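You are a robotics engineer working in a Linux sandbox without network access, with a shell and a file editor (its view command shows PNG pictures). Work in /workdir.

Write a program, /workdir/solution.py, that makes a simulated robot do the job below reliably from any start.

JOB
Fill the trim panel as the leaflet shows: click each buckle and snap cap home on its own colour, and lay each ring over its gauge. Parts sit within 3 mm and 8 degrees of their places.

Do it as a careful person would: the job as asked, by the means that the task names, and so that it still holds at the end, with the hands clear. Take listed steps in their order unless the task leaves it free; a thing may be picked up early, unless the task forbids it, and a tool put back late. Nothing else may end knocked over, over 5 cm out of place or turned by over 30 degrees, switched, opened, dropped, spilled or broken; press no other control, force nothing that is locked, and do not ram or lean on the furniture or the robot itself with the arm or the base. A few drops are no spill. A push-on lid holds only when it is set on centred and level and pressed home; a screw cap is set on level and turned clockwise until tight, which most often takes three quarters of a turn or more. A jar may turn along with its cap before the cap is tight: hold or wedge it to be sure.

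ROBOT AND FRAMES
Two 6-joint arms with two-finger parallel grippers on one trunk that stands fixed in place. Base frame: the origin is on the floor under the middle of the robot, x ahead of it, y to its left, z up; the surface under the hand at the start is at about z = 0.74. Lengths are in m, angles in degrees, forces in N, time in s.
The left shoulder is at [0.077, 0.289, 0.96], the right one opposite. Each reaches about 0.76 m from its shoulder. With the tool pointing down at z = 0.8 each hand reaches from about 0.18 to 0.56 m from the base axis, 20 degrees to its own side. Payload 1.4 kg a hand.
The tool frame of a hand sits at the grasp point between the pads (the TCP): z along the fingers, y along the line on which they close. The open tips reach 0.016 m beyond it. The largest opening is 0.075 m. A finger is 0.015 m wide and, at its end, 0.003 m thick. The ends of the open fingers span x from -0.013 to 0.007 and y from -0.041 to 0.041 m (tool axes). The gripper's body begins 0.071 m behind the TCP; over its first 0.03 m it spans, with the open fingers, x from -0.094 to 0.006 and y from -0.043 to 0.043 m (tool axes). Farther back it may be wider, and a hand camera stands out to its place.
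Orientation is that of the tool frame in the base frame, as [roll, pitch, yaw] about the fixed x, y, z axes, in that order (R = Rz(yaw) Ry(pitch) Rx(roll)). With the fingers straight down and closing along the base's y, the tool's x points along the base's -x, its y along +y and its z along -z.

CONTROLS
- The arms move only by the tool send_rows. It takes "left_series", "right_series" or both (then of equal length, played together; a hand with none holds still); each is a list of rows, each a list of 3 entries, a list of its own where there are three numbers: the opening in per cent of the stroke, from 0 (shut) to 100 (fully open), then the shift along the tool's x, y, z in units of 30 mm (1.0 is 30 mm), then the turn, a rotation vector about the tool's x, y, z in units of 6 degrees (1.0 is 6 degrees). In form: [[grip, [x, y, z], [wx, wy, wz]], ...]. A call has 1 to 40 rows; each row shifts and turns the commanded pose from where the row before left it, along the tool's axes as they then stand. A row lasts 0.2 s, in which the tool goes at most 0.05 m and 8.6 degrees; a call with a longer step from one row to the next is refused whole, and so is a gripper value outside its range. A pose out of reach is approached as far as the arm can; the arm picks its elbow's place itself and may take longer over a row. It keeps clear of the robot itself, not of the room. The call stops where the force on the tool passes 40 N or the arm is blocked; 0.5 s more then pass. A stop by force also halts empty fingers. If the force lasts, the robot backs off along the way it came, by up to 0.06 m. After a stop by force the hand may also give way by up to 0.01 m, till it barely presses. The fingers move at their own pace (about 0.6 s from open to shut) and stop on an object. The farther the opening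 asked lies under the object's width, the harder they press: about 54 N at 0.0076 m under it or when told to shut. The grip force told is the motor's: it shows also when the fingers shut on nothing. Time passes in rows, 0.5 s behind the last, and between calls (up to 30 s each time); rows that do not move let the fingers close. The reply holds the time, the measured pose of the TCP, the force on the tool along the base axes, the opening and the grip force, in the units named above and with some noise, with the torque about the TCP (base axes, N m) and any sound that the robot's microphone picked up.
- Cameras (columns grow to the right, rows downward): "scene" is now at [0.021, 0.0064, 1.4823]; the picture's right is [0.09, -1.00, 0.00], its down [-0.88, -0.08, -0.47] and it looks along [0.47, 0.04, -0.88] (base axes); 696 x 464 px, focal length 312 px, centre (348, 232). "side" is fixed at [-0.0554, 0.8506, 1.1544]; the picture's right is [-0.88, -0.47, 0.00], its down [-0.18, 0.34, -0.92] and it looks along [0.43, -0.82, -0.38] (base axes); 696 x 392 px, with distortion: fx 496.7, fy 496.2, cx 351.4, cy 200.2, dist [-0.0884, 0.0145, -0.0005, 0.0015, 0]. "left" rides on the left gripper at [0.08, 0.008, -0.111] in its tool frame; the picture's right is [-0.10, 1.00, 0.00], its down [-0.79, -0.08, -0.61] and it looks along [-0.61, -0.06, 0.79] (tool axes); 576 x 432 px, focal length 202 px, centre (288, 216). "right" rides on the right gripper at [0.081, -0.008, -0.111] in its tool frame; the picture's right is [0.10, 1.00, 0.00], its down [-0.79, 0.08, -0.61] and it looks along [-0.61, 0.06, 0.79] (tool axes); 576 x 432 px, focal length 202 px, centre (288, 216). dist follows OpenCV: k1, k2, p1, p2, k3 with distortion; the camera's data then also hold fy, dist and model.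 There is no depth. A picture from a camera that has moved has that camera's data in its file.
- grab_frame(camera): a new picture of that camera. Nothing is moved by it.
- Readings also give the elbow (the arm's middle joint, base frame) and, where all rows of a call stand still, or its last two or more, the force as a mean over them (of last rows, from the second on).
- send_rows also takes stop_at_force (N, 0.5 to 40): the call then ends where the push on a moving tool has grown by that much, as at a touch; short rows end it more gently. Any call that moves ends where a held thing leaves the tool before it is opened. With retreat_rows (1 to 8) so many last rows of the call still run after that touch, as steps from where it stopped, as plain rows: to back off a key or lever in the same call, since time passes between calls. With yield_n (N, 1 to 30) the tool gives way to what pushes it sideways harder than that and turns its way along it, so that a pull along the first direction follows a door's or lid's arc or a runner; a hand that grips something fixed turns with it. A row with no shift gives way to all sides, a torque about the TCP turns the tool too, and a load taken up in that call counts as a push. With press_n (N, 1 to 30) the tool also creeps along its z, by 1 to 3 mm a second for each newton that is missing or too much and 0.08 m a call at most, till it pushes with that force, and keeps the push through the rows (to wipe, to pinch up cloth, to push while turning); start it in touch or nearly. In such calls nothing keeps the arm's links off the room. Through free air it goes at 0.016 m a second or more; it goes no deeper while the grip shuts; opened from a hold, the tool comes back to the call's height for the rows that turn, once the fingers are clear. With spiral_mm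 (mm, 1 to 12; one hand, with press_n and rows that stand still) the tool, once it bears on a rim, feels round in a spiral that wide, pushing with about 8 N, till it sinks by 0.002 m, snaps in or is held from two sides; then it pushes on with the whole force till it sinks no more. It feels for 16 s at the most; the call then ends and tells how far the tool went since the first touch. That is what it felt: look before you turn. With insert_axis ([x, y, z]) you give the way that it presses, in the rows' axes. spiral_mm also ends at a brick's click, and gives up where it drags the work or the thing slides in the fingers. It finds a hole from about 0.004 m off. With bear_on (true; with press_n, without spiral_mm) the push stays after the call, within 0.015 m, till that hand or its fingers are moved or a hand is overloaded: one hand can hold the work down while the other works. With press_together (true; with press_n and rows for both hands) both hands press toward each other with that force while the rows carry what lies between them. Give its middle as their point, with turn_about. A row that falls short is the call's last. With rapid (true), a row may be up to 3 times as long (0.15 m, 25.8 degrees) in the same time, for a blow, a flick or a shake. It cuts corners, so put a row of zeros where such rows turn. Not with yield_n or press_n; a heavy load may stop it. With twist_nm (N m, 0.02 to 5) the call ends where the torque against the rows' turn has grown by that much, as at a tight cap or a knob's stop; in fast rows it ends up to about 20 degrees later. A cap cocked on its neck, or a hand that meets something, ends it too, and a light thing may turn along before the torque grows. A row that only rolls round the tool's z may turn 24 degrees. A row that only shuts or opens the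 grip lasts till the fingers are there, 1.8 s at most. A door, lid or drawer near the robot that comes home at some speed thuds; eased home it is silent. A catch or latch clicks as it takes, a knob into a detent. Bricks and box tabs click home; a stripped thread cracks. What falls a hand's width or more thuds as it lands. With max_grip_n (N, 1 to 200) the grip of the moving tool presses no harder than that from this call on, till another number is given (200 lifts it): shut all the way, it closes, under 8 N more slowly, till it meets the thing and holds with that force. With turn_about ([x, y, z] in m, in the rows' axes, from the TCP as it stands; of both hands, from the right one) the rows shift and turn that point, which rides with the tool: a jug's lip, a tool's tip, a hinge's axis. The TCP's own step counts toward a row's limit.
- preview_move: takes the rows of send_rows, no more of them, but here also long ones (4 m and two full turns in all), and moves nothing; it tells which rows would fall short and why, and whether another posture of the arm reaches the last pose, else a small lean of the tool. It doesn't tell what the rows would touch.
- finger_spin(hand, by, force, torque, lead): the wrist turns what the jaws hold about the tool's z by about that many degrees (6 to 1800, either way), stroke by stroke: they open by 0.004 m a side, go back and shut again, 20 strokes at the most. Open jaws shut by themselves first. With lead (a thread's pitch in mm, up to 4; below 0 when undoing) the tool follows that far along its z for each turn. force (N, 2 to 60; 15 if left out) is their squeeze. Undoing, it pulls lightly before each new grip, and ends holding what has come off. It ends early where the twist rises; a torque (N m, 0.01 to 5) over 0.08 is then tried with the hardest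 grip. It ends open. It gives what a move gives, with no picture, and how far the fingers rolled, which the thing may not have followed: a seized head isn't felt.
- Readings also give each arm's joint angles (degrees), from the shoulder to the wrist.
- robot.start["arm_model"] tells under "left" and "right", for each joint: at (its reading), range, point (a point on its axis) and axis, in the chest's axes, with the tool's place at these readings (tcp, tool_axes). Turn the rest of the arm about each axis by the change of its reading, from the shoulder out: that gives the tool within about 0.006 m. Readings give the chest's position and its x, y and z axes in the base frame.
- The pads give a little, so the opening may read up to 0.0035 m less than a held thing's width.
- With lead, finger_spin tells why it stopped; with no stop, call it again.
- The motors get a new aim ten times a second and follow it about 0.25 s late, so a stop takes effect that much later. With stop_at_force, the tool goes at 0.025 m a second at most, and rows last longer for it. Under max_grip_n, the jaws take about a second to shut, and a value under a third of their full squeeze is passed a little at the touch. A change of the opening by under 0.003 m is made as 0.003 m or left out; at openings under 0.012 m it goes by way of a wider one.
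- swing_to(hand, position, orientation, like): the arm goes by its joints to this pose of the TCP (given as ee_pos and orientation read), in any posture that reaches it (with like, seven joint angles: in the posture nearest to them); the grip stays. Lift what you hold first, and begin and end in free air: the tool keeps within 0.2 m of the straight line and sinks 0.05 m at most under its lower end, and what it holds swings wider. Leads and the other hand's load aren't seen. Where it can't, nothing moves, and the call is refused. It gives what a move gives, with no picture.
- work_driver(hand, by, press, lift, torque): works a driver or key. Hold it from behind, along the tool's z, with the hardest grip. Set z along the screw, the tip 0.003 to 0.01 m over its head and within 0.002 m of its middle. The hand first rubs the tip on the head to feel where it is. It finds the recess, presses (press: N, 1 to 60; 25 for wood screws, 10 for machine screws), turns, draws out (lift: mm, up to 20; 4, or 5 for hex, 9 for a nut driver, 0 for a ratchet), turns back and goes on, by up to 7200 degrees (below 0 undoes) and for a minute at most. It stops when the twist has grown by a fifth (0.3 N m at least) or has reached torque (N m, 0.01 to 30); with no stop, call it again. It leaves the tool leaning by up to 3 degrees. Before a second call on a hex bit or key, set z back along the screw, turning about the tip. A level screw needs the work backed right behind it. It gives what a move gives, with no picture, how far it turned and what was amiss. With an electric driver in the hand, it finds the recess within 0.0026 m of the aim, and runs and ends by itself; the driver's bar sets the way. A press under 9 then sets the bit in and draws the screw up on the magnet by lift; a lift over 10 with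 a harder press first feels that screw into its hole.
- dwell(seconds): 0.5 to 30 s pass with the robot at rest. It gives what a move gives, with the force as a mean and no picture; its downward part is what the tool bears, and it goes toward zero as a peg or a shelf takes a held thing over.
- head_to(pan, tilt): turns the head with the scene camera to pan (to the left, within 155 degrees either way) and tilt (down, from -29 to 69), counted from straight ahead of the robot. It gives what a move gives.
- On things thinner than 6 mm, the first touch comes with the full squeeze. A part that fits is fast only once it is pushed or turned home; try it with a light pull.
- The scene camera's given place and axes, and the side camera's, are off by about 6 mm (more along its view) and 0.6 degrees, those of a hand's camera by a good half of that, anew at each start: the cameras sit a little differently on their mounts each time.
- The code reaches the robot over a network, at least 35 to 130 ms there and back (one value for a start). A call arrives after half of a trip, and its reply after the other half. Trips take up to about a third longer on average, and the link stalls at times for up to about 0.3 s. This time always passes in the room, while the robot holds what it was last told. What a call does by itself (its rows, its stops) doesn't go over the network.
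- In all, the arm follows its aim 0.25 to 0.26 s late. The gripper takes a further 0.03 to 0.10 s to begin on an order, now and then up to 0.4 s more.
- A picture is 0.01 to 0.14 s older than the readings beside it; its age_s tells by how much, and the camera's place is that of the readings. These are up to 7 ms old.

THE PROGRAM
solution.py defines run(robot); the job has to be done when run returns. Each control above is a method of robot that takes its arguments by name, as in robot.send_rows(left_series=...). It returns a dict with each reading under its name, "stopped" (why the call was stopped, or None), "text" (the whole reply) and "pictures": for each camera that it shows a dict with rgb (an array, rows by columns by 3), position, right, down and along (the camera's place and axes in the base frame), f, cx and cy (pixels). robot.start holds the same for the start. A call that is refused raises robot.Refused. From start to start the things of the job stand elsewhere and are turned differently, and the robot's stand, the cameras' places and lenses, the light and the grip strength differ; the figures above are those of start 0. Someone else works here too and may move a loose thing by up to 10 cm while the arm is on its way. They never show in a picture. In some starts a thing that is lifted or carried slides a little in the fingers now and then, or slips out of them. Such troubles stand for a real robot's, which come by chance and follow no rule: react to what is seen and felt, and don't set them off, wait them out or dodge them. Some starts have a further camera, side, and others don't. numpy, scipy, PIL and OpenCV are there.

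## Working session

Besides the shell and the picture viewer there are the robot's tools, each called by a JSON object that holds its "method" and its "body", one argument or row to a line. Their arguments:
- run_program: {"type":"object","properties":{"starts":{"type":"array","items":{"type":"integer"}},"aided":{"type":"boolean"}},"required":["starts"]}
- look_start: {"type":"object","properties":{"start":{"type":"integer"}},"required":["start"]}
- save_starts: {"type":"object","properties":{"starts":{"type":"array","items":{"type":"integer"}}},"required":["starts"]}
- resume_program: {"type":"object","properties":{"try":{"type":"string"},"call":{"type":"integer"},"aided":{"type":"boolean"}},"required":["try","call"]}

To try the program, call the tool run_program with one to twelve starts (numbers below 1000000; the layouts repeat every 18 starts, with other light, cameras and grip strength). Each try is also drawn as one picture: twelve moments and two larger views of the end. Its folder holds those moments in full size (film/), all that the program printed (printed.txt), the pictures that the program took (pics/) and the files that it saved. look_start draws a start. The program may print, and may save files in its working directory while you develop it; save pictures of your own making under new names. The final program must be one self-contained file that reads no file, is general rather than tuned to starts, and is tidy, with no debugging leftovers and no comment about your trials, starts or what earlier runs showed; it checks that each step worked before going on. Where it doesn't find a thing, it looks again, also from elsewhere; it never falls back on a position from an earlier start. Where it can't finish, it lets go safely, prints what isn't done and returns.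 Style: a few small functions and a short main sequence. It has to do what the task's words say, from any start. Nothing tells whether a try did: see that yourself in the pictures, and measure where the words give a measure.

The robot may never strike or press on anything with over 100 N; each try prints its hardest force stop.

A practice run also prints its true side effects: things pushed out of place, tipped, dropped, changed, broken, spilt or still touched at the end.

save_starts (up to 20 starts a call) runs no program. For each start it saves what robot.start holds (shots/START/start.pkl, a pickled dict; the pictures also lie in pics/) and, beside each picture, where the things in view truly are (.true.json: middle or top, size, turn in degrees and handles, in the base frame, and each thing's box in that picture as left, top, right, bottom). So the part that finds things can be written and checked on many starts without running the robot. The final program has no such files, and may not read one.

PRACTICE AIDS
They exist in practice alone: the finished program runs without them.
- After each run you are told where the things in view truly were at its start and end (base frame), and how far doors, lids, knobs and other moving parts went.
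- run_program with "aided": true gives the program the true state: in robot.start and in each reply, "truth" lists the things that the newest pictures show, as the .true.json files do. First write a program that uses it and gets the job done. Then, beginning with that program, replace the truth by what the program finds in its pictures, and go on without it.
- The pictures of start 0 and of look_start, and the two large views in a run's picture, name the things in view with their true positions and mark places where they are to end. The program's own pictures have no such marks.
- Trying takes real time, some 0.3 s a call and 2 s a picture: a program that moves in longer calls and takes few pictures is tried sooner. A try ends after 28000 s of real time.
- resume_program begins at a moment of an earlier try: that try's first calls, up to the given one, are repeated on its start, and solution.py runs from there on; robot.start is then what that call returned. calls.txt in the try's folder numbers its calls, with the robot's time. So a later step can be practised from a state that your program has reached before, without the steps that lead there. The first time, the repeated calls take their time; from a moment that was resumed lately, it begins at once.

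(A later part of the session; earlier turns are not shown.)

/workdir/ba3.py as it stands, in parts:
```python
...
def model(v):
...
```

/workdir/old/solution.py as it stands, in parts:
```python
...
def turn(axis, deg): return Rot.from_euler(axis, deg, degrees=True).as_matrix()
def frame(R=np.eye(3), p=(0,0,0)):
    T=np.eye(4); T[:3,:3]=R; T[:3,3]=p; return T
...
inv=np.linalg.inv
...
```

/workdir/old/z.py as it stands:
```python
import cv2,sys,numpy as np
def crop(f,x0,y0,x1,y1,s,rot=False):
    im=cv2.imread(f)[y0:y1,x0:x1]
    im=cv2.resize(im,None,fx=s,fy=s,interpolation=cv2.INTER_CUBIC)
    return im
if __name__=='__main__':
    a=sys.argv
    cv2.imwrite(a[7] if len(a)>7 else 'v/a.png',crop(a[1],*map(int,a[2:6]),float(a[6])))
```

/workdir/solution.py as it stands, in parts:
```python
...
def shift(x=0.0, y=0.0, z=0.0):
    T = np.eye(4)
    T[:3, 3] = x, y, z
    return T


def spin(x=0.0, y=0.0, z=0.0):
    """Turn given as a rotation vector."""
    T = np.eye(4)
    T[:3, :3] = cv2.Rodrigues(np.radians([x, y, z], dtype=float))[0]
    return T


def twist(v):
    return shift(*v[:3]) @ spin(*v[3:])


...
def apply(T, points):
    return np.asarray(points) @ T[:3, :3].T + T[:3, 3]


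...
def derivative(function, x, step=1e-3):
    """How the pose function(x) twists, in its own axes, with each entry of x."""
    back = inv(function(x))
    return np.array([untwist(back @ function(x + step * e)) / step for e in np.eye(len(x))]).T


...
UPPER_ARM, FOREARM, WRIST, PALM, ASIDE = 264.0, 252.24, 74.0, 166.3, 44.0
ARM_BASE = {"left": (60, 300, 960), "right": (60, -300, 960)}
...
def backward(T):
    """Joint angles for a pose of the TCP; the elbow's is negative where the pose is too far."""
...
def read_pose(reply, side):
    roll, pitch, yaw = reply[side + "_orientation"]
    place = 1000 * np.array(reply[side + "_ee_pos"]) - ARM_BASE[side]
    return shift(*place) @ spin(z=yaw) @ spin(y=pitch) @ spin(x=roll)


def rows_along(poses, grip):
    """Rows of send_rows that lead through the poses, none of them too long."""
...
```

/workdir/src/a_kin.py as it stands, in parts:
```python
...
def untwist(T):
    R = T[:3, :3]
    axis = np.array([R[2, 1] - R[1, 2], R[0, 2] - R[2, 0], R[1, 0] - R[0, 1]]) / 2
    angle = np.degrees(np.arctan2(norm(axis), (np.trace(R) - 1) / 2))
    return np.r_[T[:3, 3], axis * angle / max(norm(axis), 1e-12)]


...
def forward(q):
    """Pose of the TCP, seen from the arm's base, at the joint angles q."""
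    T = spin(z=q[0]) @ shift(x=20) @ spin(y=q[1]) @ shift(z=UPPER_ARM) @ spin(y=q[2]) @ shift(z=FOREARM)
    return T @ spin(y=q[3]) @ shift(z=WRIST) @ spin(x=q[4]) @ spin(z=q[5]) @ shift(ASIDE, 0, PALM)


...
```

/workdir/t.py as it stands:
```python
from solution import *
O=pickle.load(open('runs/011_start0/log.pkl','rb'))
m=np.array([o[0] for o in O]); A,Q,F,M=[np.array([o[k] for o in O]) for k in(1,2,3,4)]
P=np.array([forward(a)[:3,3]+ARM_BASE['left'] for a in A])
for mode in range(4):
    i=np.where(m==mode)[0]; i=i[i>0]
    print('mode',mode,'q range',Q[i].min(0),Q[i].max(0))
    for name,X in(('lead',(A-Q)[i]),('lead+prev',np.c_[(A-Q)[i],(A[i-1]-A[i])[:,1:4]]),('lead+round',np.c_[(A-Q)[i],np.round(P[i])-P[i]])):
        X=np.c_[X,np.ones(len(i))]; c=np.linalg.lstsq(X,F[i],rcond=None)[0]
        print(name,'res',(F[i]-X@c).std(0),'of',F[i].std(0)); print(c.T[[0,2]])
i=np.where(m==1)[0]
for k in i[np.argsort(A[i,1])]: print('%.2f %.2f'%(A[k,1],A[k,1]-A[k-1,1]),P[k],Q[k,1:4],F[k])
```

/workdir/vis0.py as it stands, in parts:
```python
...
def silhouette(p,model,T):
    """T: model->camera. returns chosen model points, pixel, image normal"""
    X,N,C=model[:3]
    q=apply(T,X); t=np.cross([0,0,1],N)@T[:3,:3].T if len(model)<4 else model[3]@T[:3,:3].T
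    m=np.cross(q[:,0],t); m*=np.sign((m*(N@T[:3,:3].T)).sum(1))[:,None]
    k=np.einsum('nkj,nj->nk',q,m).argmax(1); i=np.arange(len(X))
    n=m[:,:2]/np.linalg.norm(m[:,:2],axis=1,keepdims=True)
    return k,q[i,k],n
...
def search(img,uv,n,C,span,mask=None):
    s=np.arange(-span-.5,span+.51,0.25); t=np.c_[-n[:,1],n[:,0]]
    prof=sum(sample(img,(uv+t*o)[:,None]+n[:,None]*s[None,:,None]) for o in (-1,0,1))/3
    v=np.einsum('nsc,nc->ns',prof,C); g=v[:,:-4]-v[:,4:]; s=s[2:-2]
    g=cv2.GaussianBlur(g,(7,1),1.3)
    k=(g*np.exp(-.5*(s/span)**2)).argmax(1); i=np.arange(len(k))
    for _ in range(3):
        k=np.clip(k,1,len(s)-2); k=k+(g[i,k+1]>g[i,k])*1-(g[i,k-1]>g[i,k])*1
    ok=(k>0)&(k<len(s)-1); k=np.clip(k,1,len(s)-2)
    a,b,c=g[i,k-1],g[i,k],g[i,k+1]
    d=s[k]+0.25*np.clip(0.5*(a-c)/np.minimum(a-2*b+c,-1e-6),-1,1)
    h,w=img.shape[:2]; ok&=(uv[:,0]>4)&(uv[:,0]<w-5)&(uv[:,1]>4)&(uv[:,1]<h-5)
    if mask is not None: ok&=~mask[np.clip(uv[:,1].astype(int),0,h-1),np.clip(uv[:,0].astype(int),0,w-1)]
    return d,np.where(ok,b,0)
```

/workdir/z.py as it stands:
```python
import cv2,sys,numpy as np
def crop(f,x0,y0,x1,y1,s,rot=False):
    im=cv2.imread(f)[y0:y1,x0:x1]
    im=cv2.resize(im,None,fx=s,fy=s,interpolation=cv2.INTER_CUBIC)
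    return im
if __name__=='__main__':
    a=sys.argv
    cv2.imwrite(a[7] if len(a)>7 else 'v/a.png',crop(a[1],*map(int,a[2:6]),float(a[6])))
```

```bash
cd /workdir && cat >> t.py <<'E'
print()
T=[forward(a) for a in A]
for k in i[:45]: print('%.2f %5.2f'%(A[k,1],A[k,1]-A[k-1,1]),untwist(inv(T[k-1])@T[k])[[0,2,4]],F[k][0], M[k])
res=F[:,0]-np.c_[A-Q,np.ones(len(A))]@np.linalg.lstsq(np.c_[A-Q,np.ones(len(A))],F[:,0],rcond=None)[0]
print([round(np.corrcoef(res[k:],res[:-k])[0,1],2) for k in(1,2,3)])
from scipy.spatial.transform import Rotation as Rot
E=np.array([Rot.from_matrix(t[:3,:3]).as_euler('xyz',degrees=True) for t in T])
for name,v,gs in(('x',P[:,0],np.arange(.3,5,.005)),('z',P[:,2],np.arange(.3,5,.005)),('pitch',E[:,1],np.arange(.05,1.2,.001)),('q2',A[:,1],np.arange(.05,1.2,.001)),('q3',A[:,2],np.arange(.05,1.2,.001))):
    s=[abs(np.mean(res*np.exp(2j*np.pi*v/g))) for g in gs]; print(name,gs[np.argmax(s)],max(s))
E
python3 t.py | tail -52; head -c 1500 runs/011_start0/calls.txt
```

```text
52.56  0.01 [ 0.55 -0.1   0.14] 2.44 [-0.02  0.02 -0.04]
51.97 -0.59 [-3.29 -4.36 -0.59] 1.41 [-0.02  0.01 -0.04]
52.85  0.88 [4.96 6.4  0.88] -3.57 [ 0.01 -0.09  0.03]
52.59 -0.26 [-1.44 -1.9  -0.26] -4.71 [ 0.01 -0.1   0.  ]
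52.39 -0.20 [-1.11 -1.47 -0.2 ] -1.42 [-0.07  0.01  0.  ]
52.80  0.41 [2.31 3.   0.41] -3.53 [-0.01 -0.05  0.03]
53.59  0.78 [4.41 5.7  0.78] -1.59 [-0.01  0.02 -0.02]
52.85 -0.73 [-4.05 -5.38 -0.73] -3.94 [-0.02 -0.03 -0.02]
53.15  0.29 [1.65 2.15 0.29] 0.46 [ 0.    0.05 -0.04]
53.28  0.13 [0.74 0.96 0.13] -5.97 [ 0.04 -0.04  0.  ]
51.96 -1.32 [-7.27 -9.76 -1.32] 0.44 [0.   0.01 0.05]
52.86  0.90 [5.07 6.54 0.9 ] -2.37 [ 0.   -0.05  0.02]
52.21 -0.65 [-3.59 -4.76 -0.65] -2.07 [-0.02 -0.04  0.01]
52.85  0.65 [3.63 4.7  0.65] -0.1 [0.03 0.01 0.02]
53.31  0.46 [2.58 3.36 0.46] -3.62 [-0.05 -0.05  0.  ]
52.50 -0.82 [-4.51 -6.   -0.82] 2.35 [-0.04  0.04 -0.01]
53.27  0.77 [4.33 5.6  0.77] -2.44 [0.   0.01 0.  ]
52.84 -0.43 [-2.38 -3.15 -0.43] -0.63 [ 0.01 -0.02 -0.01]
52.90  0.06 [0.36 0.47 0.06] -0.32 [ 0.04 -0.01  0.  ]
52.67 -0.23 [-1.3  -1.7  -0.23] -1.16 [-0.01 -0.04 -0.03]
53.19  0.52 [2.94 3.81 0.52] -5.44 [ 0.   -0.06  0.01]
52.67 -0.52 [-2.89 -3.82 -0.52] -5.09 [ 0.03 -0.07 -0.02]
52.37 -0.30 [-1.69 -2.22 -0.3 ] 1.3 [ 0.01  0.   -0.01]
52.22 -0.15 [-0.85 -1.12 -0.15] -2.3 [-0.04 -0.05 -0.02]
51.94 -0.28 [-1.55 -2.04 -0.28] 2.58 [-0.04  0.05 -0.01]
52.55  0.61 [3.45 4.47 0.61] 0.49 [-0.03 -0.01  0.02]
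52.38 -0.17 [-0.94 -1.24 -0.17] 1.73 [-0.03  0.05 -0.01]
53.10  0.72 [4.03 5.21 0.72] -2.14 [-0.01 -0.04  0.01]
52.57 -0.53 [-2.94 -3.89 -0.53] -1.29 [-0.03 -0.03  0.01]
52.10 -0.47 [-2.63 -3.47 -0.47] 2.0 [ 0.01 -0.04  0.01]
52.64  0.54 [3.04 3.94 0.54] -0.09 [-0.03 -0.04 -0.01]
52.48 -0.16 [-0.88 -1.16 -0.16] -0.72 [ 0.02  0.   -0.01]
51.93 -0.55 [-3.05 -4.03 -0.55] -2.85 [-0.01 -0.05 -0.02]
51.85 -0.07 [-0.41 -0.54 -0.07] 4.1 [-0.03  0.04 -0.04]
51.96  0.10 [0.57 0.75 0.1 ] 5.27 [-0.04  0.02  0.  ]
52.58  0.63 [3.52 4.56 0.63] 0.81 [-0.03  0.03  0.  ]
52.88  0.29 [1.63 2.13 0.29] 4.83 [-0.01  0.06 -0.02]
52.91  0.03 [0.19 0.25 0.03] 4.73 [-0.02  0.06 -0.06]
52.82 -0.09 [-0.5  -0.66 -0.09] 4.57 [0.02 0.07 0.02]
53.58  0.76 [4.26 5.51 0.76] -4.23 [ 0.04 -0.04  0.01]
52.39 -1.19 [-6.55 -8.77 -1.19] 2.87 [-0.01  0.04  0.02]
52.15 -0.23 [-1.29 -1.7  -0.23] 1.51 [0.   0.01 0.02]
51.82 -0.33 [-1.85 -2.44 -0.33] 5.09 [-0.02  0.04  0.  ]
52.98  1.16 [6.57 8.44 1.16] 4.91 [0.02 0.07 0.  ]
51.94 -1.05 [-5.78 -7.72 -1.05] -2.99 [ 0.02  0.   -0.03]
[np.float64(0.08), np.float64(0.24), np.float64(0.08)]
x 0.6700000000000004 0.3882968968786692
z 0.8100000000000005 0.6484301063298755
pitch 0.5150000000000005 0.5748869525608448
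q2 0.07200000000000002 0.5098644385802453
q3 0.9600000000000009 0.43080155960070204
1 2.4 s send_rows
2 5.2 s send_rows
3 5.9 s swing_to
4 7.1 s send_rows
5 8.5 s send_rows
6 9.8 s send_rows
7 11.2 s send_rows
8 12.5 s send_rows
9 13.9 s send_rows
10 15.3 s send_rows
11 16.6 s send_rows
12 18.0 s send_rows
13 19.4 s send_rows
14 20.7 s send_rows
15 22.1 s send_rows
16 23.4 s send_rows
17 24.8 s send_rows
18 26.1 s send_rows
19 27.5 s send_rows
20 29.0 s send_rows
21 30.3 s send_rows
22 31.7 s send_rows
23 33.0 s send_rows
24 34.4 s send_rows
25 35.8 s send_rows
26 37.1 s send_rows
27 38.5 s send_rows
28 39.8 s send_rows
29 41.2 s send_rows
30 42.6 s send_rows
31 43.9 s send_rows
32 45.3 s send_rows
33 46.6 s send_rows
34 48.0 s send_rows
35 49.4 s send_rows
36 50.8 s send_rows
37 52.2 s send_rows
38 53.5 s send_rows
39 54.9 s send_rows
40 56.2 s send_rows
41 57.6 s send_rows
42 59.0 s send_rows
43 60.3 s send_rows
44 61.7 s send_rows
45 63.1 s send_rows
46 64.4 s send_rows
47 65.8 s send_rows
48 67.1 s send_rows
49 68.5 s send_rows
50 69.8 s send_rows
51 71.2 s send_rows
52 72.6 s send_rows
53 73.9 s send_rows
54 75.4 s send_rows
55 76.8 s send_rows
56 78.1 s send_rows
57 79.5 s send_rows
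58 80.9 s send_rows
59 82.3 s send_rows
60 83.7 s send_rows
61 85.0 s send_rows
62 86.4 s send_rows
63 87.8 s send_rows
64 89.1 s send_rows
65 90.5 s send_rows
66 91.8 s send_rows
67 93.2 s send_rows
68 94.5 s send_rows
69 95.9 s send_rows
70 97.3 s send_rows
71 98.6 s send_rows
72 100.0 s send_rows
73 101.3 s send_rows
74 102.7 s send_rows
75 104.1 s send_rows
76 105.4 s s
```

```bash
cd /workdir && python3 z.py runs/007_start0/pics/005_scene.png 0 0 696 464 2 && cat runs/007_start0/pics/005_scene.json && python3 -c "
import pickle
s=pickle.load(open('runs/007_start0/scene.pkl','rb')); print(s['truth'][:2]); print(s['text'][:600])"
```

```text
{"position": [0.026, -0.0, 1.487], "right": [-0.0006, -1.0, 0.0], "down": [-0.8477, 0.0005, -0.5305], "along": [0.5305, -0.0003, -0.8477], "f": 311.8, "cx": 348.0, "cy": 232.0, "age_s": 0.022}[{'name': 'round ring', 'centre': [0.421, -0.311, 0.757], 'size': [0.05, 0.05, 0.008], 'yaw': -83.0, 'tilt': 0, 'foot_top_z': [0.753, 0.761]}, {'name': 'd-shaped ring', 'centre': [0.328, -0.234, 0.757], 'size': [0.051, 0.04, 0.008], 'yaw': -83.0, 'tilt': 0, 'foot_top_z': [0.753, 0.761]}]
taken
```

View /workdir/v/a.png

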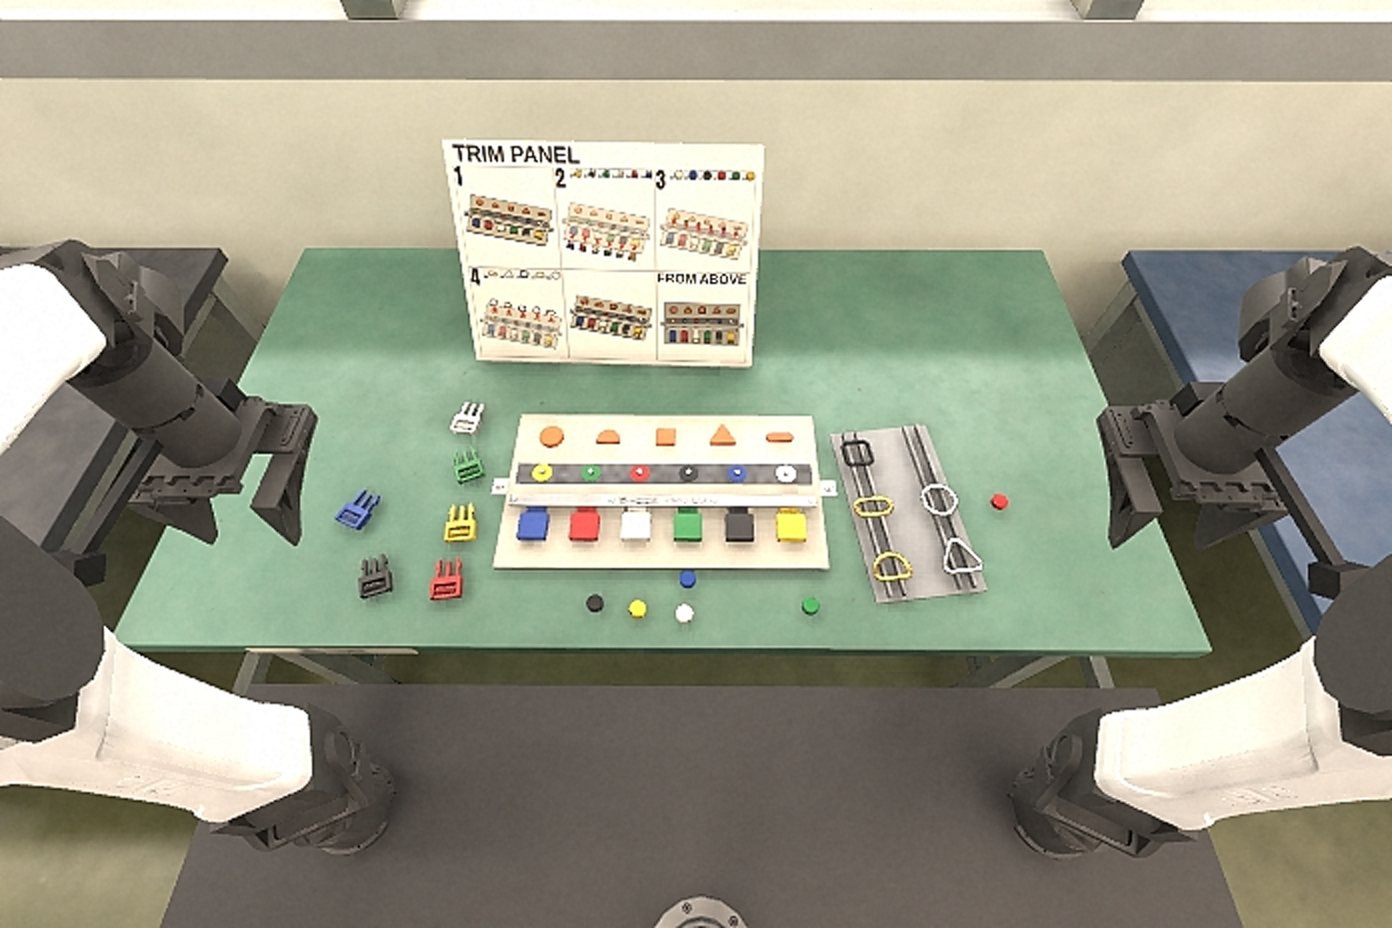

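```bash
cd /workdir && cat shots/3/pics/000_scene.true.json | head -c 700; echo; cat > t.py <<'E'
import pickle,json,numpy as np,cv2
np.set_printoptions(precision=0,suppress=True,linewidth=220)
rows=[]
for i in range(18):
    s=pickle.load(open(f'shots/{i}/start.pkl','rb')); row=[]
    for cam in('scene','left','right'):
        im=s['pictures'][cam]['rgb'].astype(float); r,g,b=np.moveaxis(im,-1,0)
        m=(g>r*1.1)&(g>b*1.04)&(g>60)&(b>r*.9)
        row+=[np.median(im[m],0),m.mean().round(2)]
    print(i,*row)
    rows.append(np.hstack([cv2.resize(s['pictures']['scene']['rgb'][60:330,120:580],(324,190),interpolation=cv2.INTER_AREA),cv2.resize(s['pictures']['left']['rgb'][:338],(324,190),interpolation=cv2.INTER_AREA)]))
cv2.imwrite('v/a.png',np.vstack([np.hstack(rows[i:i+3]) for i in range(0,18,3)])[...,::-1])
E
python3 t.py
```

```text
{"time_s": 0.0, "things": [{"name": "round ring", "centre": [0.499, -0.41, 0.757], "size": [0.05, 0.05, 0.008], "yaw": -92.0, "tilt": 0, "foot_top_z": [0.753, 0.761], "box": [498, 211, 517, 227]}, {"name": "d-shaped ring", "centre": [0.42, -0.319, 0.757], "size": [0.051, 0.04, 0.008], "yaw": -92.0, "tilt": 0, "foot_top_z": [0.753, 0.761], "box": [470, 239, 489, 252]}, {"name": "square ring", "centre": [0.585, -0.325, 0.757], "size": [0.044, 0.044, 0.008], "yaw": -92.0, "tilt": 0, "foot_top_z": [0.753, 0.761], "box": [461, 186, 478, 199]}, {"name": "triangle ring", "centre": [0.421, -0.407, 0.757], "size": [0.054, 0.05, 0.008], "yaw": -92.0, "tilt": 0, "foot_top_z": [0.753, 0.761], "box": [50
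0 [153. 184. 154.] 0.11 [103. 128. 106.] 0.34 [116. 140. 112.] 0.32
1 [ 95. 127. 112.] 0.15 [ 97. 128. 112.] 0.12 [101. 134. 119.] 0.29
2 [102. 125. 104.] 0.09 [103. 125. 107.] 0.29 [105. 126. 106.] 0.35
3 [121. 149. 129.] 0.1 [ 96. 122. 104.] 0.27 [116. 153. 134.] 0.28
4 [108. 139. 119.] 0.14 [113. 146. 122.] 0.14 [131. 164. 138.] 0.25
5 [119. 157. 141.] 0.16 [109. 145. 133.] 0.25 [112. 152. 140.] 0.14
6 [153. 183. 155.] 0.15 [135. 165. 142.] 0.12 [139. 171. 144.] 0.2
7 [109. 138. 115.] 0.14 [109. 140. 109.] 0.32 [121. 146. 122.] 0.15
8 [150. 179. 149.] 0.09 [141. 168. 142.] 0.11 [129. 157. 137.] 0.18
9 [123. 159. 142.] 0.21 [130. 161. 138.] 0.11 [156. 192. 166.] 0.12
10 [140. 170. 148.] 0.08 [141. 163. 139.] 0.24 [133. 160. 138.] 0.24
11 [124. 150. 131.] 0.13 [147. 176. 156.] 0.29 [134. 160. 143.] 0.3
12 [112. 139. 119.] 0.12 [101. 130. 110.] 0.33 [131. 166. 147.] 0.25
13 [100. 131. 112.] 0.17 [112. 139. 116.] 0.12 [109. 135. 113.] 0.19
14 [122. 156. 134.] 0.1 [143. 184. 157.] 0.23 [117. 148. 127.] 0.3
15 [179. 213. 174.] 0.12 [132. 158. 128.] 0.23 [148. 181. 147.] 0.12
16 [106. 143. 124.] 0.17 [100. 129. 110.] 0.23 [116. 150. 129.] 0.15
17 [149. 175. 144.] 0.11 [128. 152. 128.] 0.26 [170. 198. 164.] 0.22
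```

View /workdir/v/a.png

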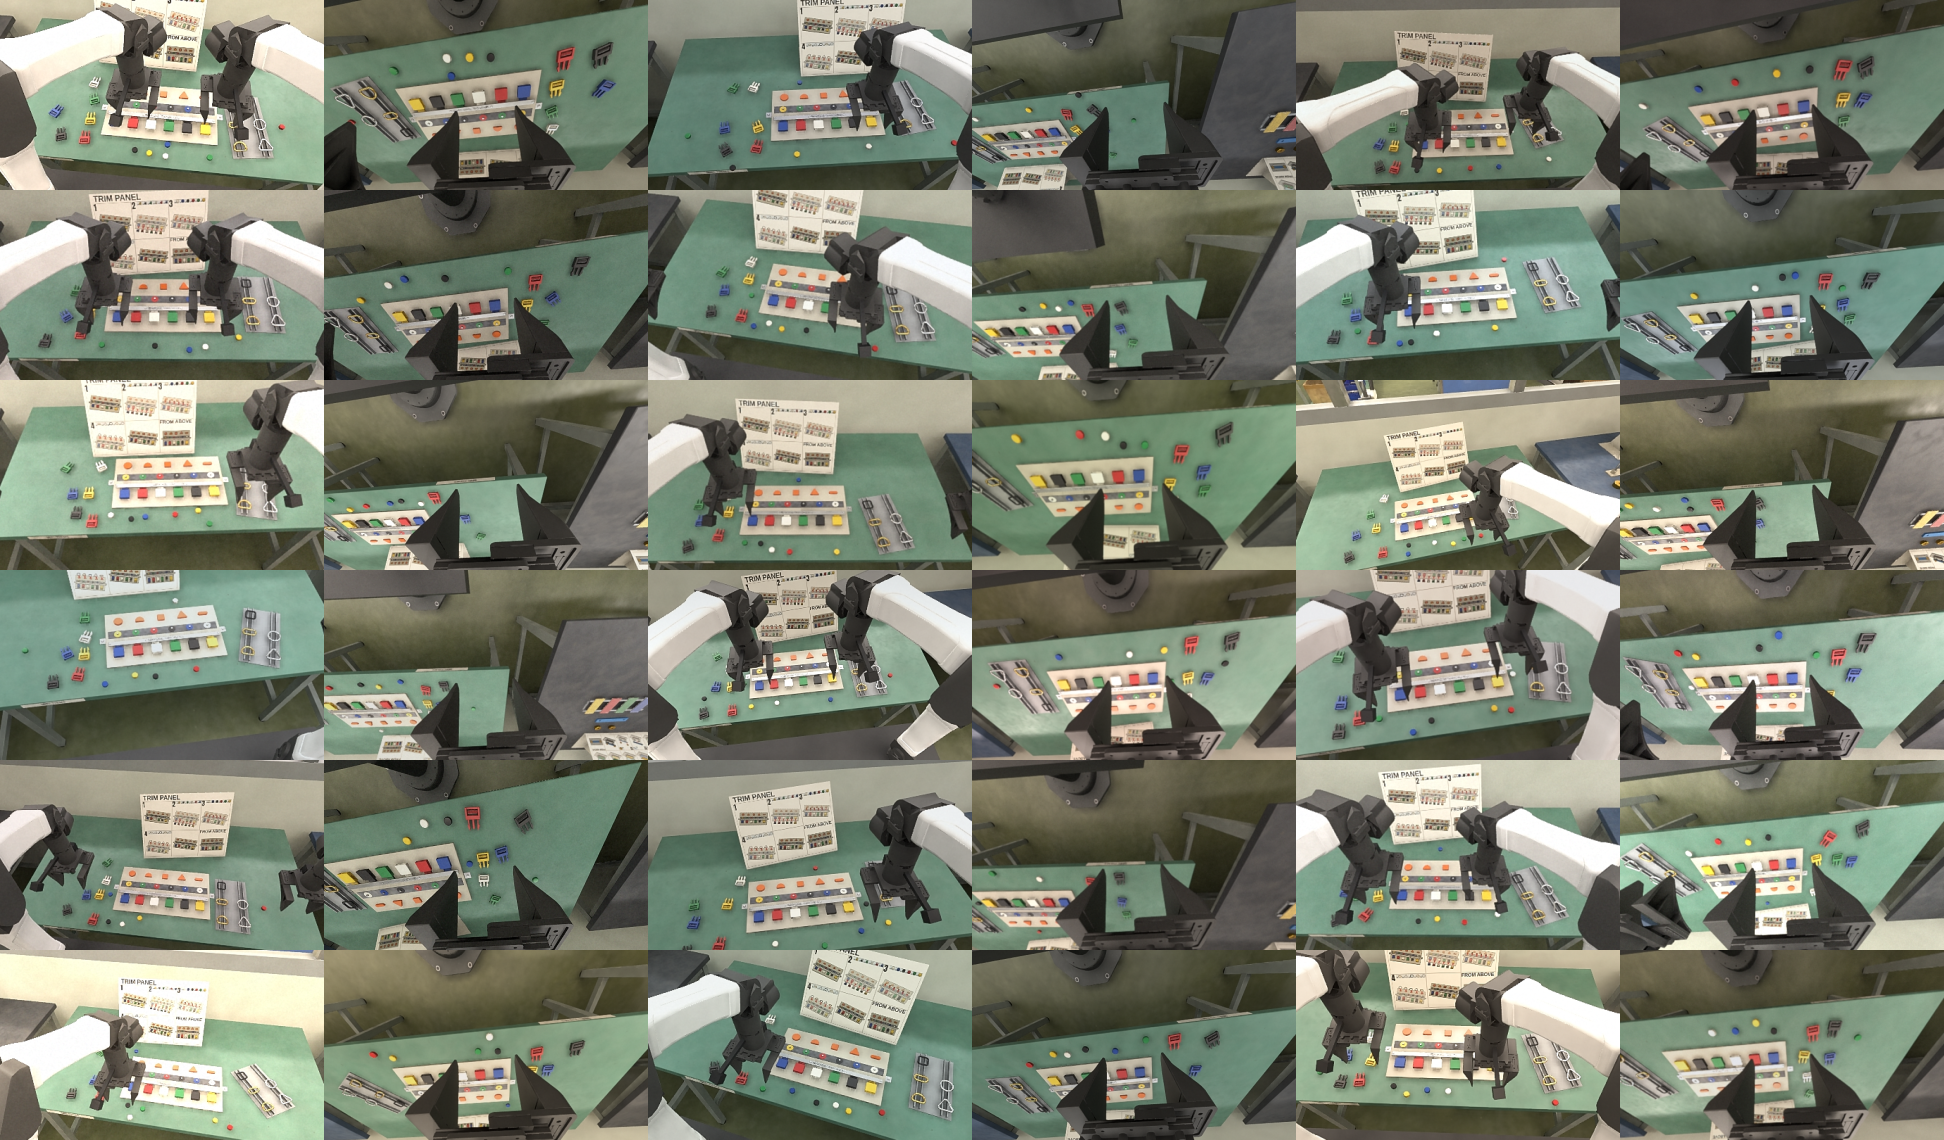

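```bash
cd /workdir && cat > src/b_models.py <<'E'
# ---------------------------------------------------------------- what things look like

PAINT = {name: np.array(rgb, np.float32) for name, rgb in dict(
    table=(100, 127, 108), panel=(180, 170, 152), tray=(130, 124, 122), strip=(100, 98, 100), orange=(200, 115, 70),
    blue=(52, 70, 130), red=(160, 48, 48), white=(200, 198, 185), green=(52, 118, 64), black=(55, 53, 52),
    yellow=(190, 160, 50), gold=(185, 155, 75), silver=(195, 192, 185), dark=(0, 0, 0)).items()}
TABLE_Z = -3.0
SOCKETS = {c: (-81.5, 66.0 * (2.5 - i)) for i, c in enumerate("blue red white green black yellow".split())}
STUDS = {c: (18.4, 66.1 * (2.5 - i)) for i, c in enumerate("yellow green red black blue white".split())}
GAUGES = {s: (77.5, 80.1 * (2 - i)) for i, s in enumerate("round D square triangle oval".split())}


def arc(radius, start=0, end=360, x=0.0, y=0.0):
    angles = np.radians(np.linspace(start, end, 37))
    return np.c_[x + radius * np.cos(angles), y + radius * np.sin(angles)]


def box(x0, x1, y0, y1):
    return np.array([(x0, y0), (x1, y0), (x1, y1), (x0, y1), (x0, y0)], float)


def rounded(corners, radius):
    """Closed anticlockwise line at this distance round the corners."""
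    cloud = np.concatenate([arc(radius) + corner for corner in corners]).astype(np.float32)
    hull = cv2.convexHull(cloud)[:, 0].astype(float)
    return np.vstack([hull, hull[:1]])


def trace(line, spacing):
    """Evenly spaced points of a line, and its direction at each."""
    line = np.asarray(line, float)
    steps = np.diff(line, axis=0)
    run = np.r_[0, np.cumsum(norm(steps, axis=1))]
    count = max(1, round(run[-1] / spacing))
    at = (np.arange(count) + 0.5) * run[-1] / count
    i = np.searchsorted(run, at) - 1
    along = steps[i] / norm(steps[i], axis=1, keepdims=True)
    return line[i] + along * (at - run[i])[:, None], along


def edges(line, spacing, profile, inside, outside):
    """Edge points of a body to the left of a flat line. Of the profile's (outward, height) a picture shows the
    outermost. Gives these places, the edge's direction, its outward normal and the colours on both sides."""
    points, along = (np.pad(a, ((0, 0), (0, 1))) for a in trace(line, spacing))
    outward = np.cross(along, (0, 0, 1))
    profile = np.array(profile, float)[np.arange(8) % len(profile)]
    places = points[:, None] + outward[:, None] * profile[:, :1] + profile[:, 1:] * (0, 0, 1)
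    return places, along, outward, np.tile([PAINT[inside], PAINT[outside]], (len(points), 1, 1))


def joined(models):
    return tuple(np.concatenate(arrays) for arrays in zip(*models))


GAUGE_LINES = {
    "round": arc(16.8),
    "D": np.vstack([(-10.9, -15.8), arc(15.8, -90, 90, -4.5), (-10.9, 15.8), (-10.9, -15.8)]),
    "square": box(-13.5, 13.5, -13.5, 13.5),
    "triangle": np.array([(-11.9, -20.7), (24, 0), (-11.9, 20.7), (-11.9, -20.7)]),
    "oval": rounded([(0, -11.8), (0, 11.8)], 6.9)}


def panel_model():
    parts = [edges(box(-117.1, 117.1, -209.5, 209.5), 14, [(0, 0)], "panel", "table"),
             edges(box(2.4, 34.2, -200, 200), 14, [(0, 0.6), (0, 1.9)], "strip", "panel")]
    for colour, (x, y) in SOCKETS.items():
        for side in ([(x + 2, y - 17.8), (x + 30, y - 17.8)], [(x + 30, y + 17.8), (x + 2, y + 17.8)]):
            parts.append(edges(side, 6, [(0, 0.7), (0, 12)], colour, "panel"))
    for colour, (x, y) in STUDS.items():
        parts.append(edges(arc(13.2, x=x, y=y), 7, [(0, 3)], colour, "strip"))
    for shape, place in GAUGES.items():
        parts.append(edges(GAUGE_LINES[shape] + place, 8, [(0, 0), (0, 5.2), (-1.4, 6.6)], "orange", "panel"))
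    return joined(parts)


PANEL = panel_model()
FINGER = np.array([(5.69, 21.27, -45.01), (5.55, 7.44, -11.67), (5.39, 2.82, 14.96),
                   (4.86, 0.4, 16.48), (-7.53, -0.18, 13.75), (-44.65, 1.66, -29.18)])


def finger_lines(width):
    return [(FINGER + (0, width / 2, 0)) * (1, side, 1) for side in (-1, 1)]


def finger_model(width):
    parts = []
    for side, line in zip((-1, 1), finger_lines(width)):
        for piece, outward in ((line[:3], side), (line[3:], -side)):
            points, along = trace(piece, 4)
            parts.append((points[:, None], along, np.tile((0.0, outward, 0), (len(points), 1)),
                          np.tile([PAINT["dark"], PAINT["tray"]], (len(points), 1, 1))))
    return joined(parts)


E
cat > src/c_vision.py <<'E'
# ---------------------------------------------------------------- seeing

def sample(image, uv, quality=cv2.INTER_CUBIC):
    return cv2.remap(image, uv.astype(np.float32), None, quality, borderMode=cv2.BORDER_REPLICATE)


def camera_pose(picture):
    u, _, v = np.linalg.svd(np.array([picture["right"], picture["down"], picture["along"]]).T)
    T = shift(*1000 * np.array(picture["position"]))
    T[:3, :3] = u @ v
    return T


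class View:
    """A picture, balanced on the table's green, with its camera's pose and the pixels that don't count."""

    def __init__(self, picture, pose):
        image = picture["rgb"].astype(np.float32)
        r, g, b = np.moveaxis(image, -1, 0)
        table = (g > 1.1 * r) & (g > 1.04 * b) & (g > 70) & (b > 0.9 * r)
        self.gain = PAINT["table"] / (np.median(image[table], axis=0) if table.mean() > 0.01 else 1.3 * PAINT["table"])
        self.image = image * self.gain
        self.f, self.centre, self.pose = picture["f"], np.array([picture["cx"], picture["cy"]]) - 0.5, pose
        self.hidden = np.pad(np.zeros(np.subtract(g.shape, 8), np.uint8), 4, constant_values=1)

    def pixels(self, points):
        return self.f * points[..., :2] / np.maximum(points[..., 2:], 5) + self.centre

    def hide(self, points, margin=2):
        """Leave out what lies behind these points of the camera's frame."""
        hull = cv2.convexHull(np.round(self.pixels(points.reshape(-1, 3))).astype(np.int32))
        cv2.fillConvexPoly(self.hidden, hull, 1)
        cv2.polylines(self.hidden, [hull], True, 1, 2 * margin)

    def shows(self, uv):
        return sample(self.hidden, uv, cv2.INTER_NEAREST) == 0


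def silhouette(view, model, T):
    """For a model at T before the camera: its edge points, their pixels, and the outward normals in the picture."""
    places, along, outward, _ = model
    seen = apply(T, places)
    across = np.cross(seen[:, 0], along @ T[:3, :3].T)
    across *= np.where((across * (outward @ T[:3, :3].T)).sum(1) > 0, 1, -1)[:, None]
    points = places[np.arange(len(seen)), np.einsum("nkj,nj->nk", seen, across).argmax(1)]
    return points, view.pixels(apply(T, points)), across[:, :2] / norm(across[:, :2], axis=1, keepdims=True)


def contrast(view, model):
    white = 255 * view.gain
    step = np.minimum(model[3][:, 0], white) - np.minimum(model[3][:, 1], white)
    return step / (norm(step, axis=1, keepdims=True) + 1)


def find_edges(view, uv, normal, colour_step, span):
    """How far along its normal each edge shows, within span pixels, and how much to trust it."""
    reach = np.arange(-span - 0.5, span + 0.51, 0.25)
    line = uv[:, None] + normal[:, None] * reach[:, None]
    colours = sum(sample(view.image, line + k * normal[:, None, ::-1] * (-1, 1)) for k in (-1, 0, 1)) / 3
    level = np.einsum("nsc,nc->ns", colours, colour_step)
    slope = cv2.GaussianBlur(level[:, :-4] - level[:, 4:], (7, 1), 1.3)
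    before, peak, after, reach = slope[:, :-2], slope[:, 1:-1], slope[:, 2:], reach[3:-3]
    worth = np.where((peak >= before) & (peak >= after), peak, 0) * np.exp(-0.5 * (reach / span) ** 2)
    best = np.arange(len(uv)), worth.argmax(1)
    offset = reach[best[1]] + 0.125 * (before - after)[best] / np.minimum((before + after - 2 * peak)[best], -1e-3)
    visible = view.shows(line[:, [0, len(reach) // 2, -1]]).all(1)
    return offset, np.clip((worth[best] - 3) / 12, 0, 1) * visible, visible


def hunt(view, model, T, cov, tries=1500):
    """Rough pose: of many poses drawn round T, the one whose edges show best."""
    soft, draw = cv2.GaussianBlur(view.image, (0, 0), 1.5), np.random.default_rng(0)
    points, _, normal = silhouette(view, model, T)
    step, root, best = contrast(view, model), np.linalg.cholesky(cov + 1e-6 * np.eye(6)), np.zeros((1, 6))
    for spread, count in ((1.3, tries), (0.4, tries // 2), (0.15, tries // 4)):
        drawn = np.vstack([best, best[draw.integers(len(best), size=count)] + spread * draw.normal(size=(count, 6))])
        poses = np.array([T @ twist(root @ d) for d in drawn])
        uv = view.pixels(points @ poses[:, :3, :3].transpose(0, 2, 1) + poses[:, None, :3, 3])
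        rise = sample(soft, uv - 1.5 * normal, cv2.INTER_LINEAR) - sample(soft, uv + 1.5 * normal, cv2.INTER_LINEAR)
        score = (np.clip(np.einsum("pnc,nc->pn", rise, step), -15, 15) * view.shows(uv)).sum(1)
        best = drawn[np.argsort(2 * (drawn ** 2).sum(1) - score)[:8]]
    return T @ twist(root @ best[0])


def align(view, model, T, cov, search=False, noise=0.6):
    """Lay a model, expected at T before the camera, on the picture's edges. cov is the doubt about T in its own axes.
    Gives the pose, what the picture tells about it (as inverse covariance) and the share of edges that agree."""
    pose, prior = hunt(view, model, T, cov) if search else T, inv(cov + 1e-6 * np.eye(6))
    for span in (4, 4, 3, 2.5, 2, 2):
        points, uv, normal = silhouette(view, model, pose)
        offset, trust, visible = find_edges(view, uv, normal, contrast(view, model), span)
        seen = apply(pose, points)
        depth = np.maximum(seen[:, 2:], 5)
        slope = view.f / depth * np.c_[normal, -(normal * seen[:, :2] / depth).sum(1)] @ pose[:3, :3]
        J, astray, move = np.c_[slope, np.radians(np.cross(points, slope))], untwist(inv(T) @ pose), np.zeros(6)
        for _ in range(4):
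            weight = trust / (1 + ((offset - J @ move) / (span / 4)) ** 2) / noise ** 2
            told = J.T @ (J * weight[:, None])
            move = solve(told + prior, J.T @ (weight * offset) - prior @ astray)
        pose = pose @ twist(move)
    agree = (abs(offset - J @ move) < 0.8) & (trust > 0.1)
    return pose, told, agree.sum() / max(visible.sum(), 0.25 * len(uv))


class Map:
    """A view laid flat on a level plane, with the rows along x and the columns along y."""

    def __init__(self, view, region, z, step):
        self.step = step
        x, y = np.meshgrid(np.arange(*region[:2], step), np.arange(*region[2:], step), indexing="ij")
        self.points = np.stack([x, y, np.full(x.shape, z)], -1)
        uv = view.pixels(apply(inv(view.pose), self.points))
        self.shown = view.shows(uv)
        self.tone = tone(sample(view.image, uv))
        self.white = 255 * view.gain

    def likeness(self, paint):
        """How much each place looks like this paint rather than like another, from 0 to 1."""
        rivals = [p for p in PAINT if p not in ("gold", "silver", "dark", "strip")]
        near = {p: 1 / (((self.tone - tone(np.minimum(PAINT[p], self.white))) ** 2).sum(-1) + 0.002) ** 2
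                for p in rivals}
        return (near[paint] / sum(near.values()) * self.shown).astype(np.float32)

    def stencil(self, inside, around, yaw):
        """Weights that sum a likeness over the shapes inside, less that over the shapes round them."""
        size = int(max(norm(line, axis=1).max() for line in around) / self.step) + 2
        masks = np.zeros((2, 2 * size + 1, 2 * size + 1), np.uint8)
        for mask, lines in zip(masks, (inside, around)):
            for line in lines:
                corners = (line @ spin(z=yaw)[:2, :2].T / self.step + size)[:, ::-1]
                cv2.fillPoly(mask, [np.round(16 * corners).astype(np.int32)], 1, shift=4)
        inner, outer = masks[0], masks[1] * (1 - masks[0])
        return (inner / inner.sum() - outer / outer.sum()).astype(np.float32)

    def best(self, score_at, yaws):
        """The level pose at which score_at(yaw) is highest, and that score."""
        scores = np.array([score_at(yaw) for yaw in yaws])
        k, i, j = np.unravel_index(scores.argmax(), scores.shape)
        return shift(*self.points[i, j, :2]) @ spin(z=yaws[k]), scores[k, i, j]


def tone(rgb):
    """Colour as two hues and a brightness that counts less, as shade changes it."""
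    r, g, b = np.moveaxis(np.log(np.maximum(rgb, 0) + 20), -1, 0)
    return np.stack([r - g, (r + g) / 2 - b, (r + g + b) / 7], -1)


def doubt(*spreads):
    return np.diag(np.square(spreads, dtype=float))


def carried(cov, T):
    """The doubt about a pose A, as the doubt about A @ T."""
    J = derivative(lambda x: twist(x) @ T, np.zeros(6))
    return J @ cov @ J.T


def find_panel(picture):
    """The panel's pose in the robot's frame from a picture of the head camera, or None."""
    view = View(picture, camera_pose(picture))
    flat = Map(view, (200, 900, -500, 500), 748, 2.5)
    orange, gauges = flat.likeness("orange"), [GAUGE_LINES[s] + (0, y) for s, (_, y) in GAUGES.items()]
    row, _ = flat.best(lambda yaw: cv2.filter2D(orange, -1, flat.stencil(gauges, [box(-30, 30, -200, 200)], yaw)),
                       np.arange(-40, 41, 2.0))
    rough = inv(view.pose) @ row @ shift(-77.5, 0, 740 - TABLE_Z)
    cov = carried(doubt(6, 6, 10, 0.6, 0.6, 0.6), rough) + doubt(3, 3, 1, 0.1, 0.1, 1)
    pose, _, share = align(view, PANEL, rough, cov, search=True)
    return (view.pose @ pose, share) if share > 0.4 else None


E
cat > src/d_hand.py <<'E'
# ---------------------------------------------------------------- moving

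STIFFNESS = np.array([80, 80, 80, 10, 10, 10]) * 1000 * np.pi / 180
PARKED = np.array([45.0, 0, 105, 75, 0, 0])


def weight_moments(q):
    """Roughly what the arm's weight asks of the shoulder, the elbow and the wrist, in N m."""
    upper, fore, _ = np.sin(np.radians(np.cumsum(q[1:4])))
    hand = apply(forward(q * (0, 1, 1, 1, 1, 1)), (-30, 0, -110))[0] - 20 - UPPER_ARM * upper - FOREARM * fore
    return np.cumsum([0.0088 * hand, 4.95 * fore, 8.0 * upper])[::-1]


class Hand:
    """One arm. It learns from its camera how its true pose differs from the readings, and works in the panel's frame.
    The state holds the base's place (3), joint offsets (6), sag (3), the camera's mount (6) and passing errors (6)."""

    def __init__(self, robot, side):
        self.robot, self.side, self.grip = robot, side, 100
        self.read(robot.start)
        self.aim = self.q.copy()
        self.middle, self.band = np.array([0, -0.1, -0.3, 0, 0, 0]), np.array([0.45, 1.8, 0.85, 0.6, 0.55, 0.55])
        self.given_mount = inv(shift(*ARM_BASE[side]) @ read_pose(robot.start, side)) @ camera_pose(
            robot.start["pictures"][side])
        self.base = shift(*ARM_BASE[side])
        self.state = np.zeros(24)
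        self.cov = doubt(10, 10, 2, 1.5, 1, 1, 2.5, 2.5, 2.5, .1, .15, .8, 2.5, 2.5, 4, .35, .35, .35, *[0.12] * 6)

    def read(self, reply):
        self.reply, self.width = reply, 1000 * reply[self.side + "_width"]
        a = reply[self.side + "_joint angles"]
        mirror = -1 if self.side == "left" else 1
        q = np.array([mirror * a[0], a[1], a[3] - 13.76, a[4] + 13.76, mirror * (a[5] - 90), mirror * a[6]])
        J = derivative(forward, q)[:3]
        self.q = q + J.T @ solve(J @ J.T + 4 * np.eye(3), (inv(forward(q)) @ read_pose(reply, self.side))[:3, 3])

    def errors(self, q, state):
        return state[3:9] + state[18:] + np.r_[0, state[9:12] * weight_moments(q), 0, 0]

    def pose(self, q=None, state=None):
        """Where the TCP truly is at the readings q."""
        q, state = self.q if q is None else q, self.state if state is None else state
        return shift(*state[:3]) @ self.base @ forward(q + self.errors(q, state))

    def mount(self, state=None):
        return self.given_mount @ twist((self.state if state is None else state)[12:18])

    def joints(self, T):
        """The readings at which the TCP truly is at T."""
        true = backward(inv(shift(*self.state[:3]) @ self.base) @ T)
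        return true - self.errors(true - self.errors(true, self.state), self.state)

    def send(self, aims, rest=1, **options):
        """Command these joint angles in turn."""
        poses = [forward(q) for q in [self.aim, *aims, *[aims[-1]] * rest]]
        rows, before = rows_along(poses, self.grip), self.q
        for i in range(0, len(rows), 40):
            self.read(self.robot.send_rows(**{self.side + "_series": rows[i:i + 40]}, **options))
            if self.reply["stopped"]:
                break
        self.aim = self.q.copy() if self.reply["stopped"] else np.array(aims[-1])
        keep = np.r_[np.ones(18), np.full(6, np.exp(-norm(self.q - before) / 30))]
        self.state, self.cov = self.state * keep, self.cov * np.outer(keep, keep) + np.diag(1 - keep ** 2) * 0.12 ** 2
        return not self.reply["stopped"]

    def go(self, q, pace=6.0, rest=1):
        """Straight in the joints to the readings q, leading each joint by its friction."""
        way = q - self.q
        lead = self.middle + self.band * np.sign(way) * (abs(way) > 0.04)
        count = int(max(abs(way * (1.5, 1.5, 1, 0.7, 0.7, 0.7))) / pace) + 1
        return self.send([self.q + way * (i + 1) / count + lead for i in range(count)], rest)

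    def look(self):
        picture = self.robot.grab_frame(camera=self.side)["pictures"][self.side]
        q = backward(inv(shift(*ARM_BASE[self.side])) @ camera_pose(picture) @ inv(self.given_mount))
        view = View(picture, self.pose(q) @ self.mount())
        view.q = q
        return view

    def cover(self, view):
        """Leave the gripper out of a view."""
        for line in finger_lines(self.width):
            view.hide(apply(inv(self.mount()), line), 3)
        view.hidden[280:, 130:460] = 1
        return view

    def learn(self, view, model, placed, search=False):
        """Correct the state so that the model, at placed(state) before the camera, lies on the picture's edges."""
        J = derivative(placed, self.state)
        T, cov = placed(self.state), J @ self.cov @ J.T
        pose, told, share = align(view, model, T, cov, search)
        if share > 0.5:
            state = self.state
            for _ in range(3):
                J = derivative(placed, state)
                cov = J @ self.cov @ J.T
                state = self.state + self.cov @ J.T @ solve(cov + 1e-6 * np.eye(6), untwist(
                    inv(placed(state)) @ pose) + J @ (state - self.state))
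            gain = self.cov @ J.T @ solve(np.eye(6) + told @ cov, told)
            self.state, self.cov = state, self.cov - gain @ J @ self.cov
            view.pose = self.pose(view.q) @ self.mount()
        return share

    def sight_fingers(self, view, search=False):
        return self.learn(view, finger_model(self.width), lambda state: inv(self.mount(state)), search)

    def sight_panel(self, view, search=False):
        return self.learn(view, PANEL, lambda state: inv(self.pose(view.q, state) @ self.mount(state)), search)


E
cat > t.py <<'E'
from solution import *
import pickle,time
np.set_printoptions(precision=1,suppress=True,linewidth=220)
for i in range(18):
    s=pickle.load(open(f'shots/{i}/start.pkl','rb')); t=time.time()
    r=find_panel(s['pictures']['scene'])
    print(i,r and (untwist(r[0]),round(r[1],2)),round(time.time()-t,1))
E
cat src/[a-d]*.py > solution.py; python3 t.py
```

```text
0 (array([446.5,  42.7, 761.7,  -0.1,  -0.3,  -0.4]), np.float64(0.67)) 0.6
1 (array([ 544.5, -108.9,  737.4,    0.1,    0.1,   -0.5]), np.float64(0.81)) 0.5
2 (array([446.6, -41.5, 732.4,   0.1,   0.1,  -0.1]), np.float64(0.71)) 0.5
3 (array([490.5,  -6.6, 739.3,  -0.2,   0.2,  -0. ]), np.float64(0.67)) 0.6
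4 (array([496.7,  44.4, 748.9,  -0.2,  -0. ,  -0.2]), np.float64(0.66)) 0.6
5 (array([540. , -47. , 738.7,   0.2,   0.2,  -0.4]), np.float64(0.81)) 0.5
6 (array([583. , -49. , 747.6,  -0.3,   0.3,   0.1]), np.float64(0.93)) 0.5
7 (array([500.5,  47.6, 751.8,  -0.1,  -0.7,  -0.5]), np.float64(0.94)) 0.5
8 (array([606.4, -36.9, 757.2,   0.1,  -0.5,   0.8]), np.float64(0.83)) 0.5
9 (array([598.2, -95.9, 742.3,   0.3,  -0. ,  -0.1]), np.float64(0.93)) 0.5
10 (array([494.9,   6.1, 749.5,  -0.2,  -0.1,   0.5]), np.float64(0.8)) 0.5
11 (array([510.3, -53.2, 740.5,   0.1,  -0.4,  -0. ]), np.float64(0.78)) 0.5
12 (array([460.1,  41.4, 741.9,  -0.4,  -0.4,  -0.4]), np.float64(0.93)) 0.5
13 (array([596.1, -60.8, 754.8,  -0.3,  -0.3,  -0.3]), np.float64(0.94)) 0.5
14 (array([490.7,  53.1, 744.6,  -0.2,  -0.1,   0.2]), np.float64(0.66)) 0.6
15 (array([590. ,  41.7, 740. ,  -0.2,   0.1,  -0.7]), np.float64(0.83)) 0.6
16 (array([548.2, 110.4, 742.2,   0.5,   0.1,   0.1]), np.float64(0.92)) 0.5
17 (array([505.2,  58.5, 742.6,   0.2,  -0.3,   0.3]), np.float64(0.68)) 0.5
```

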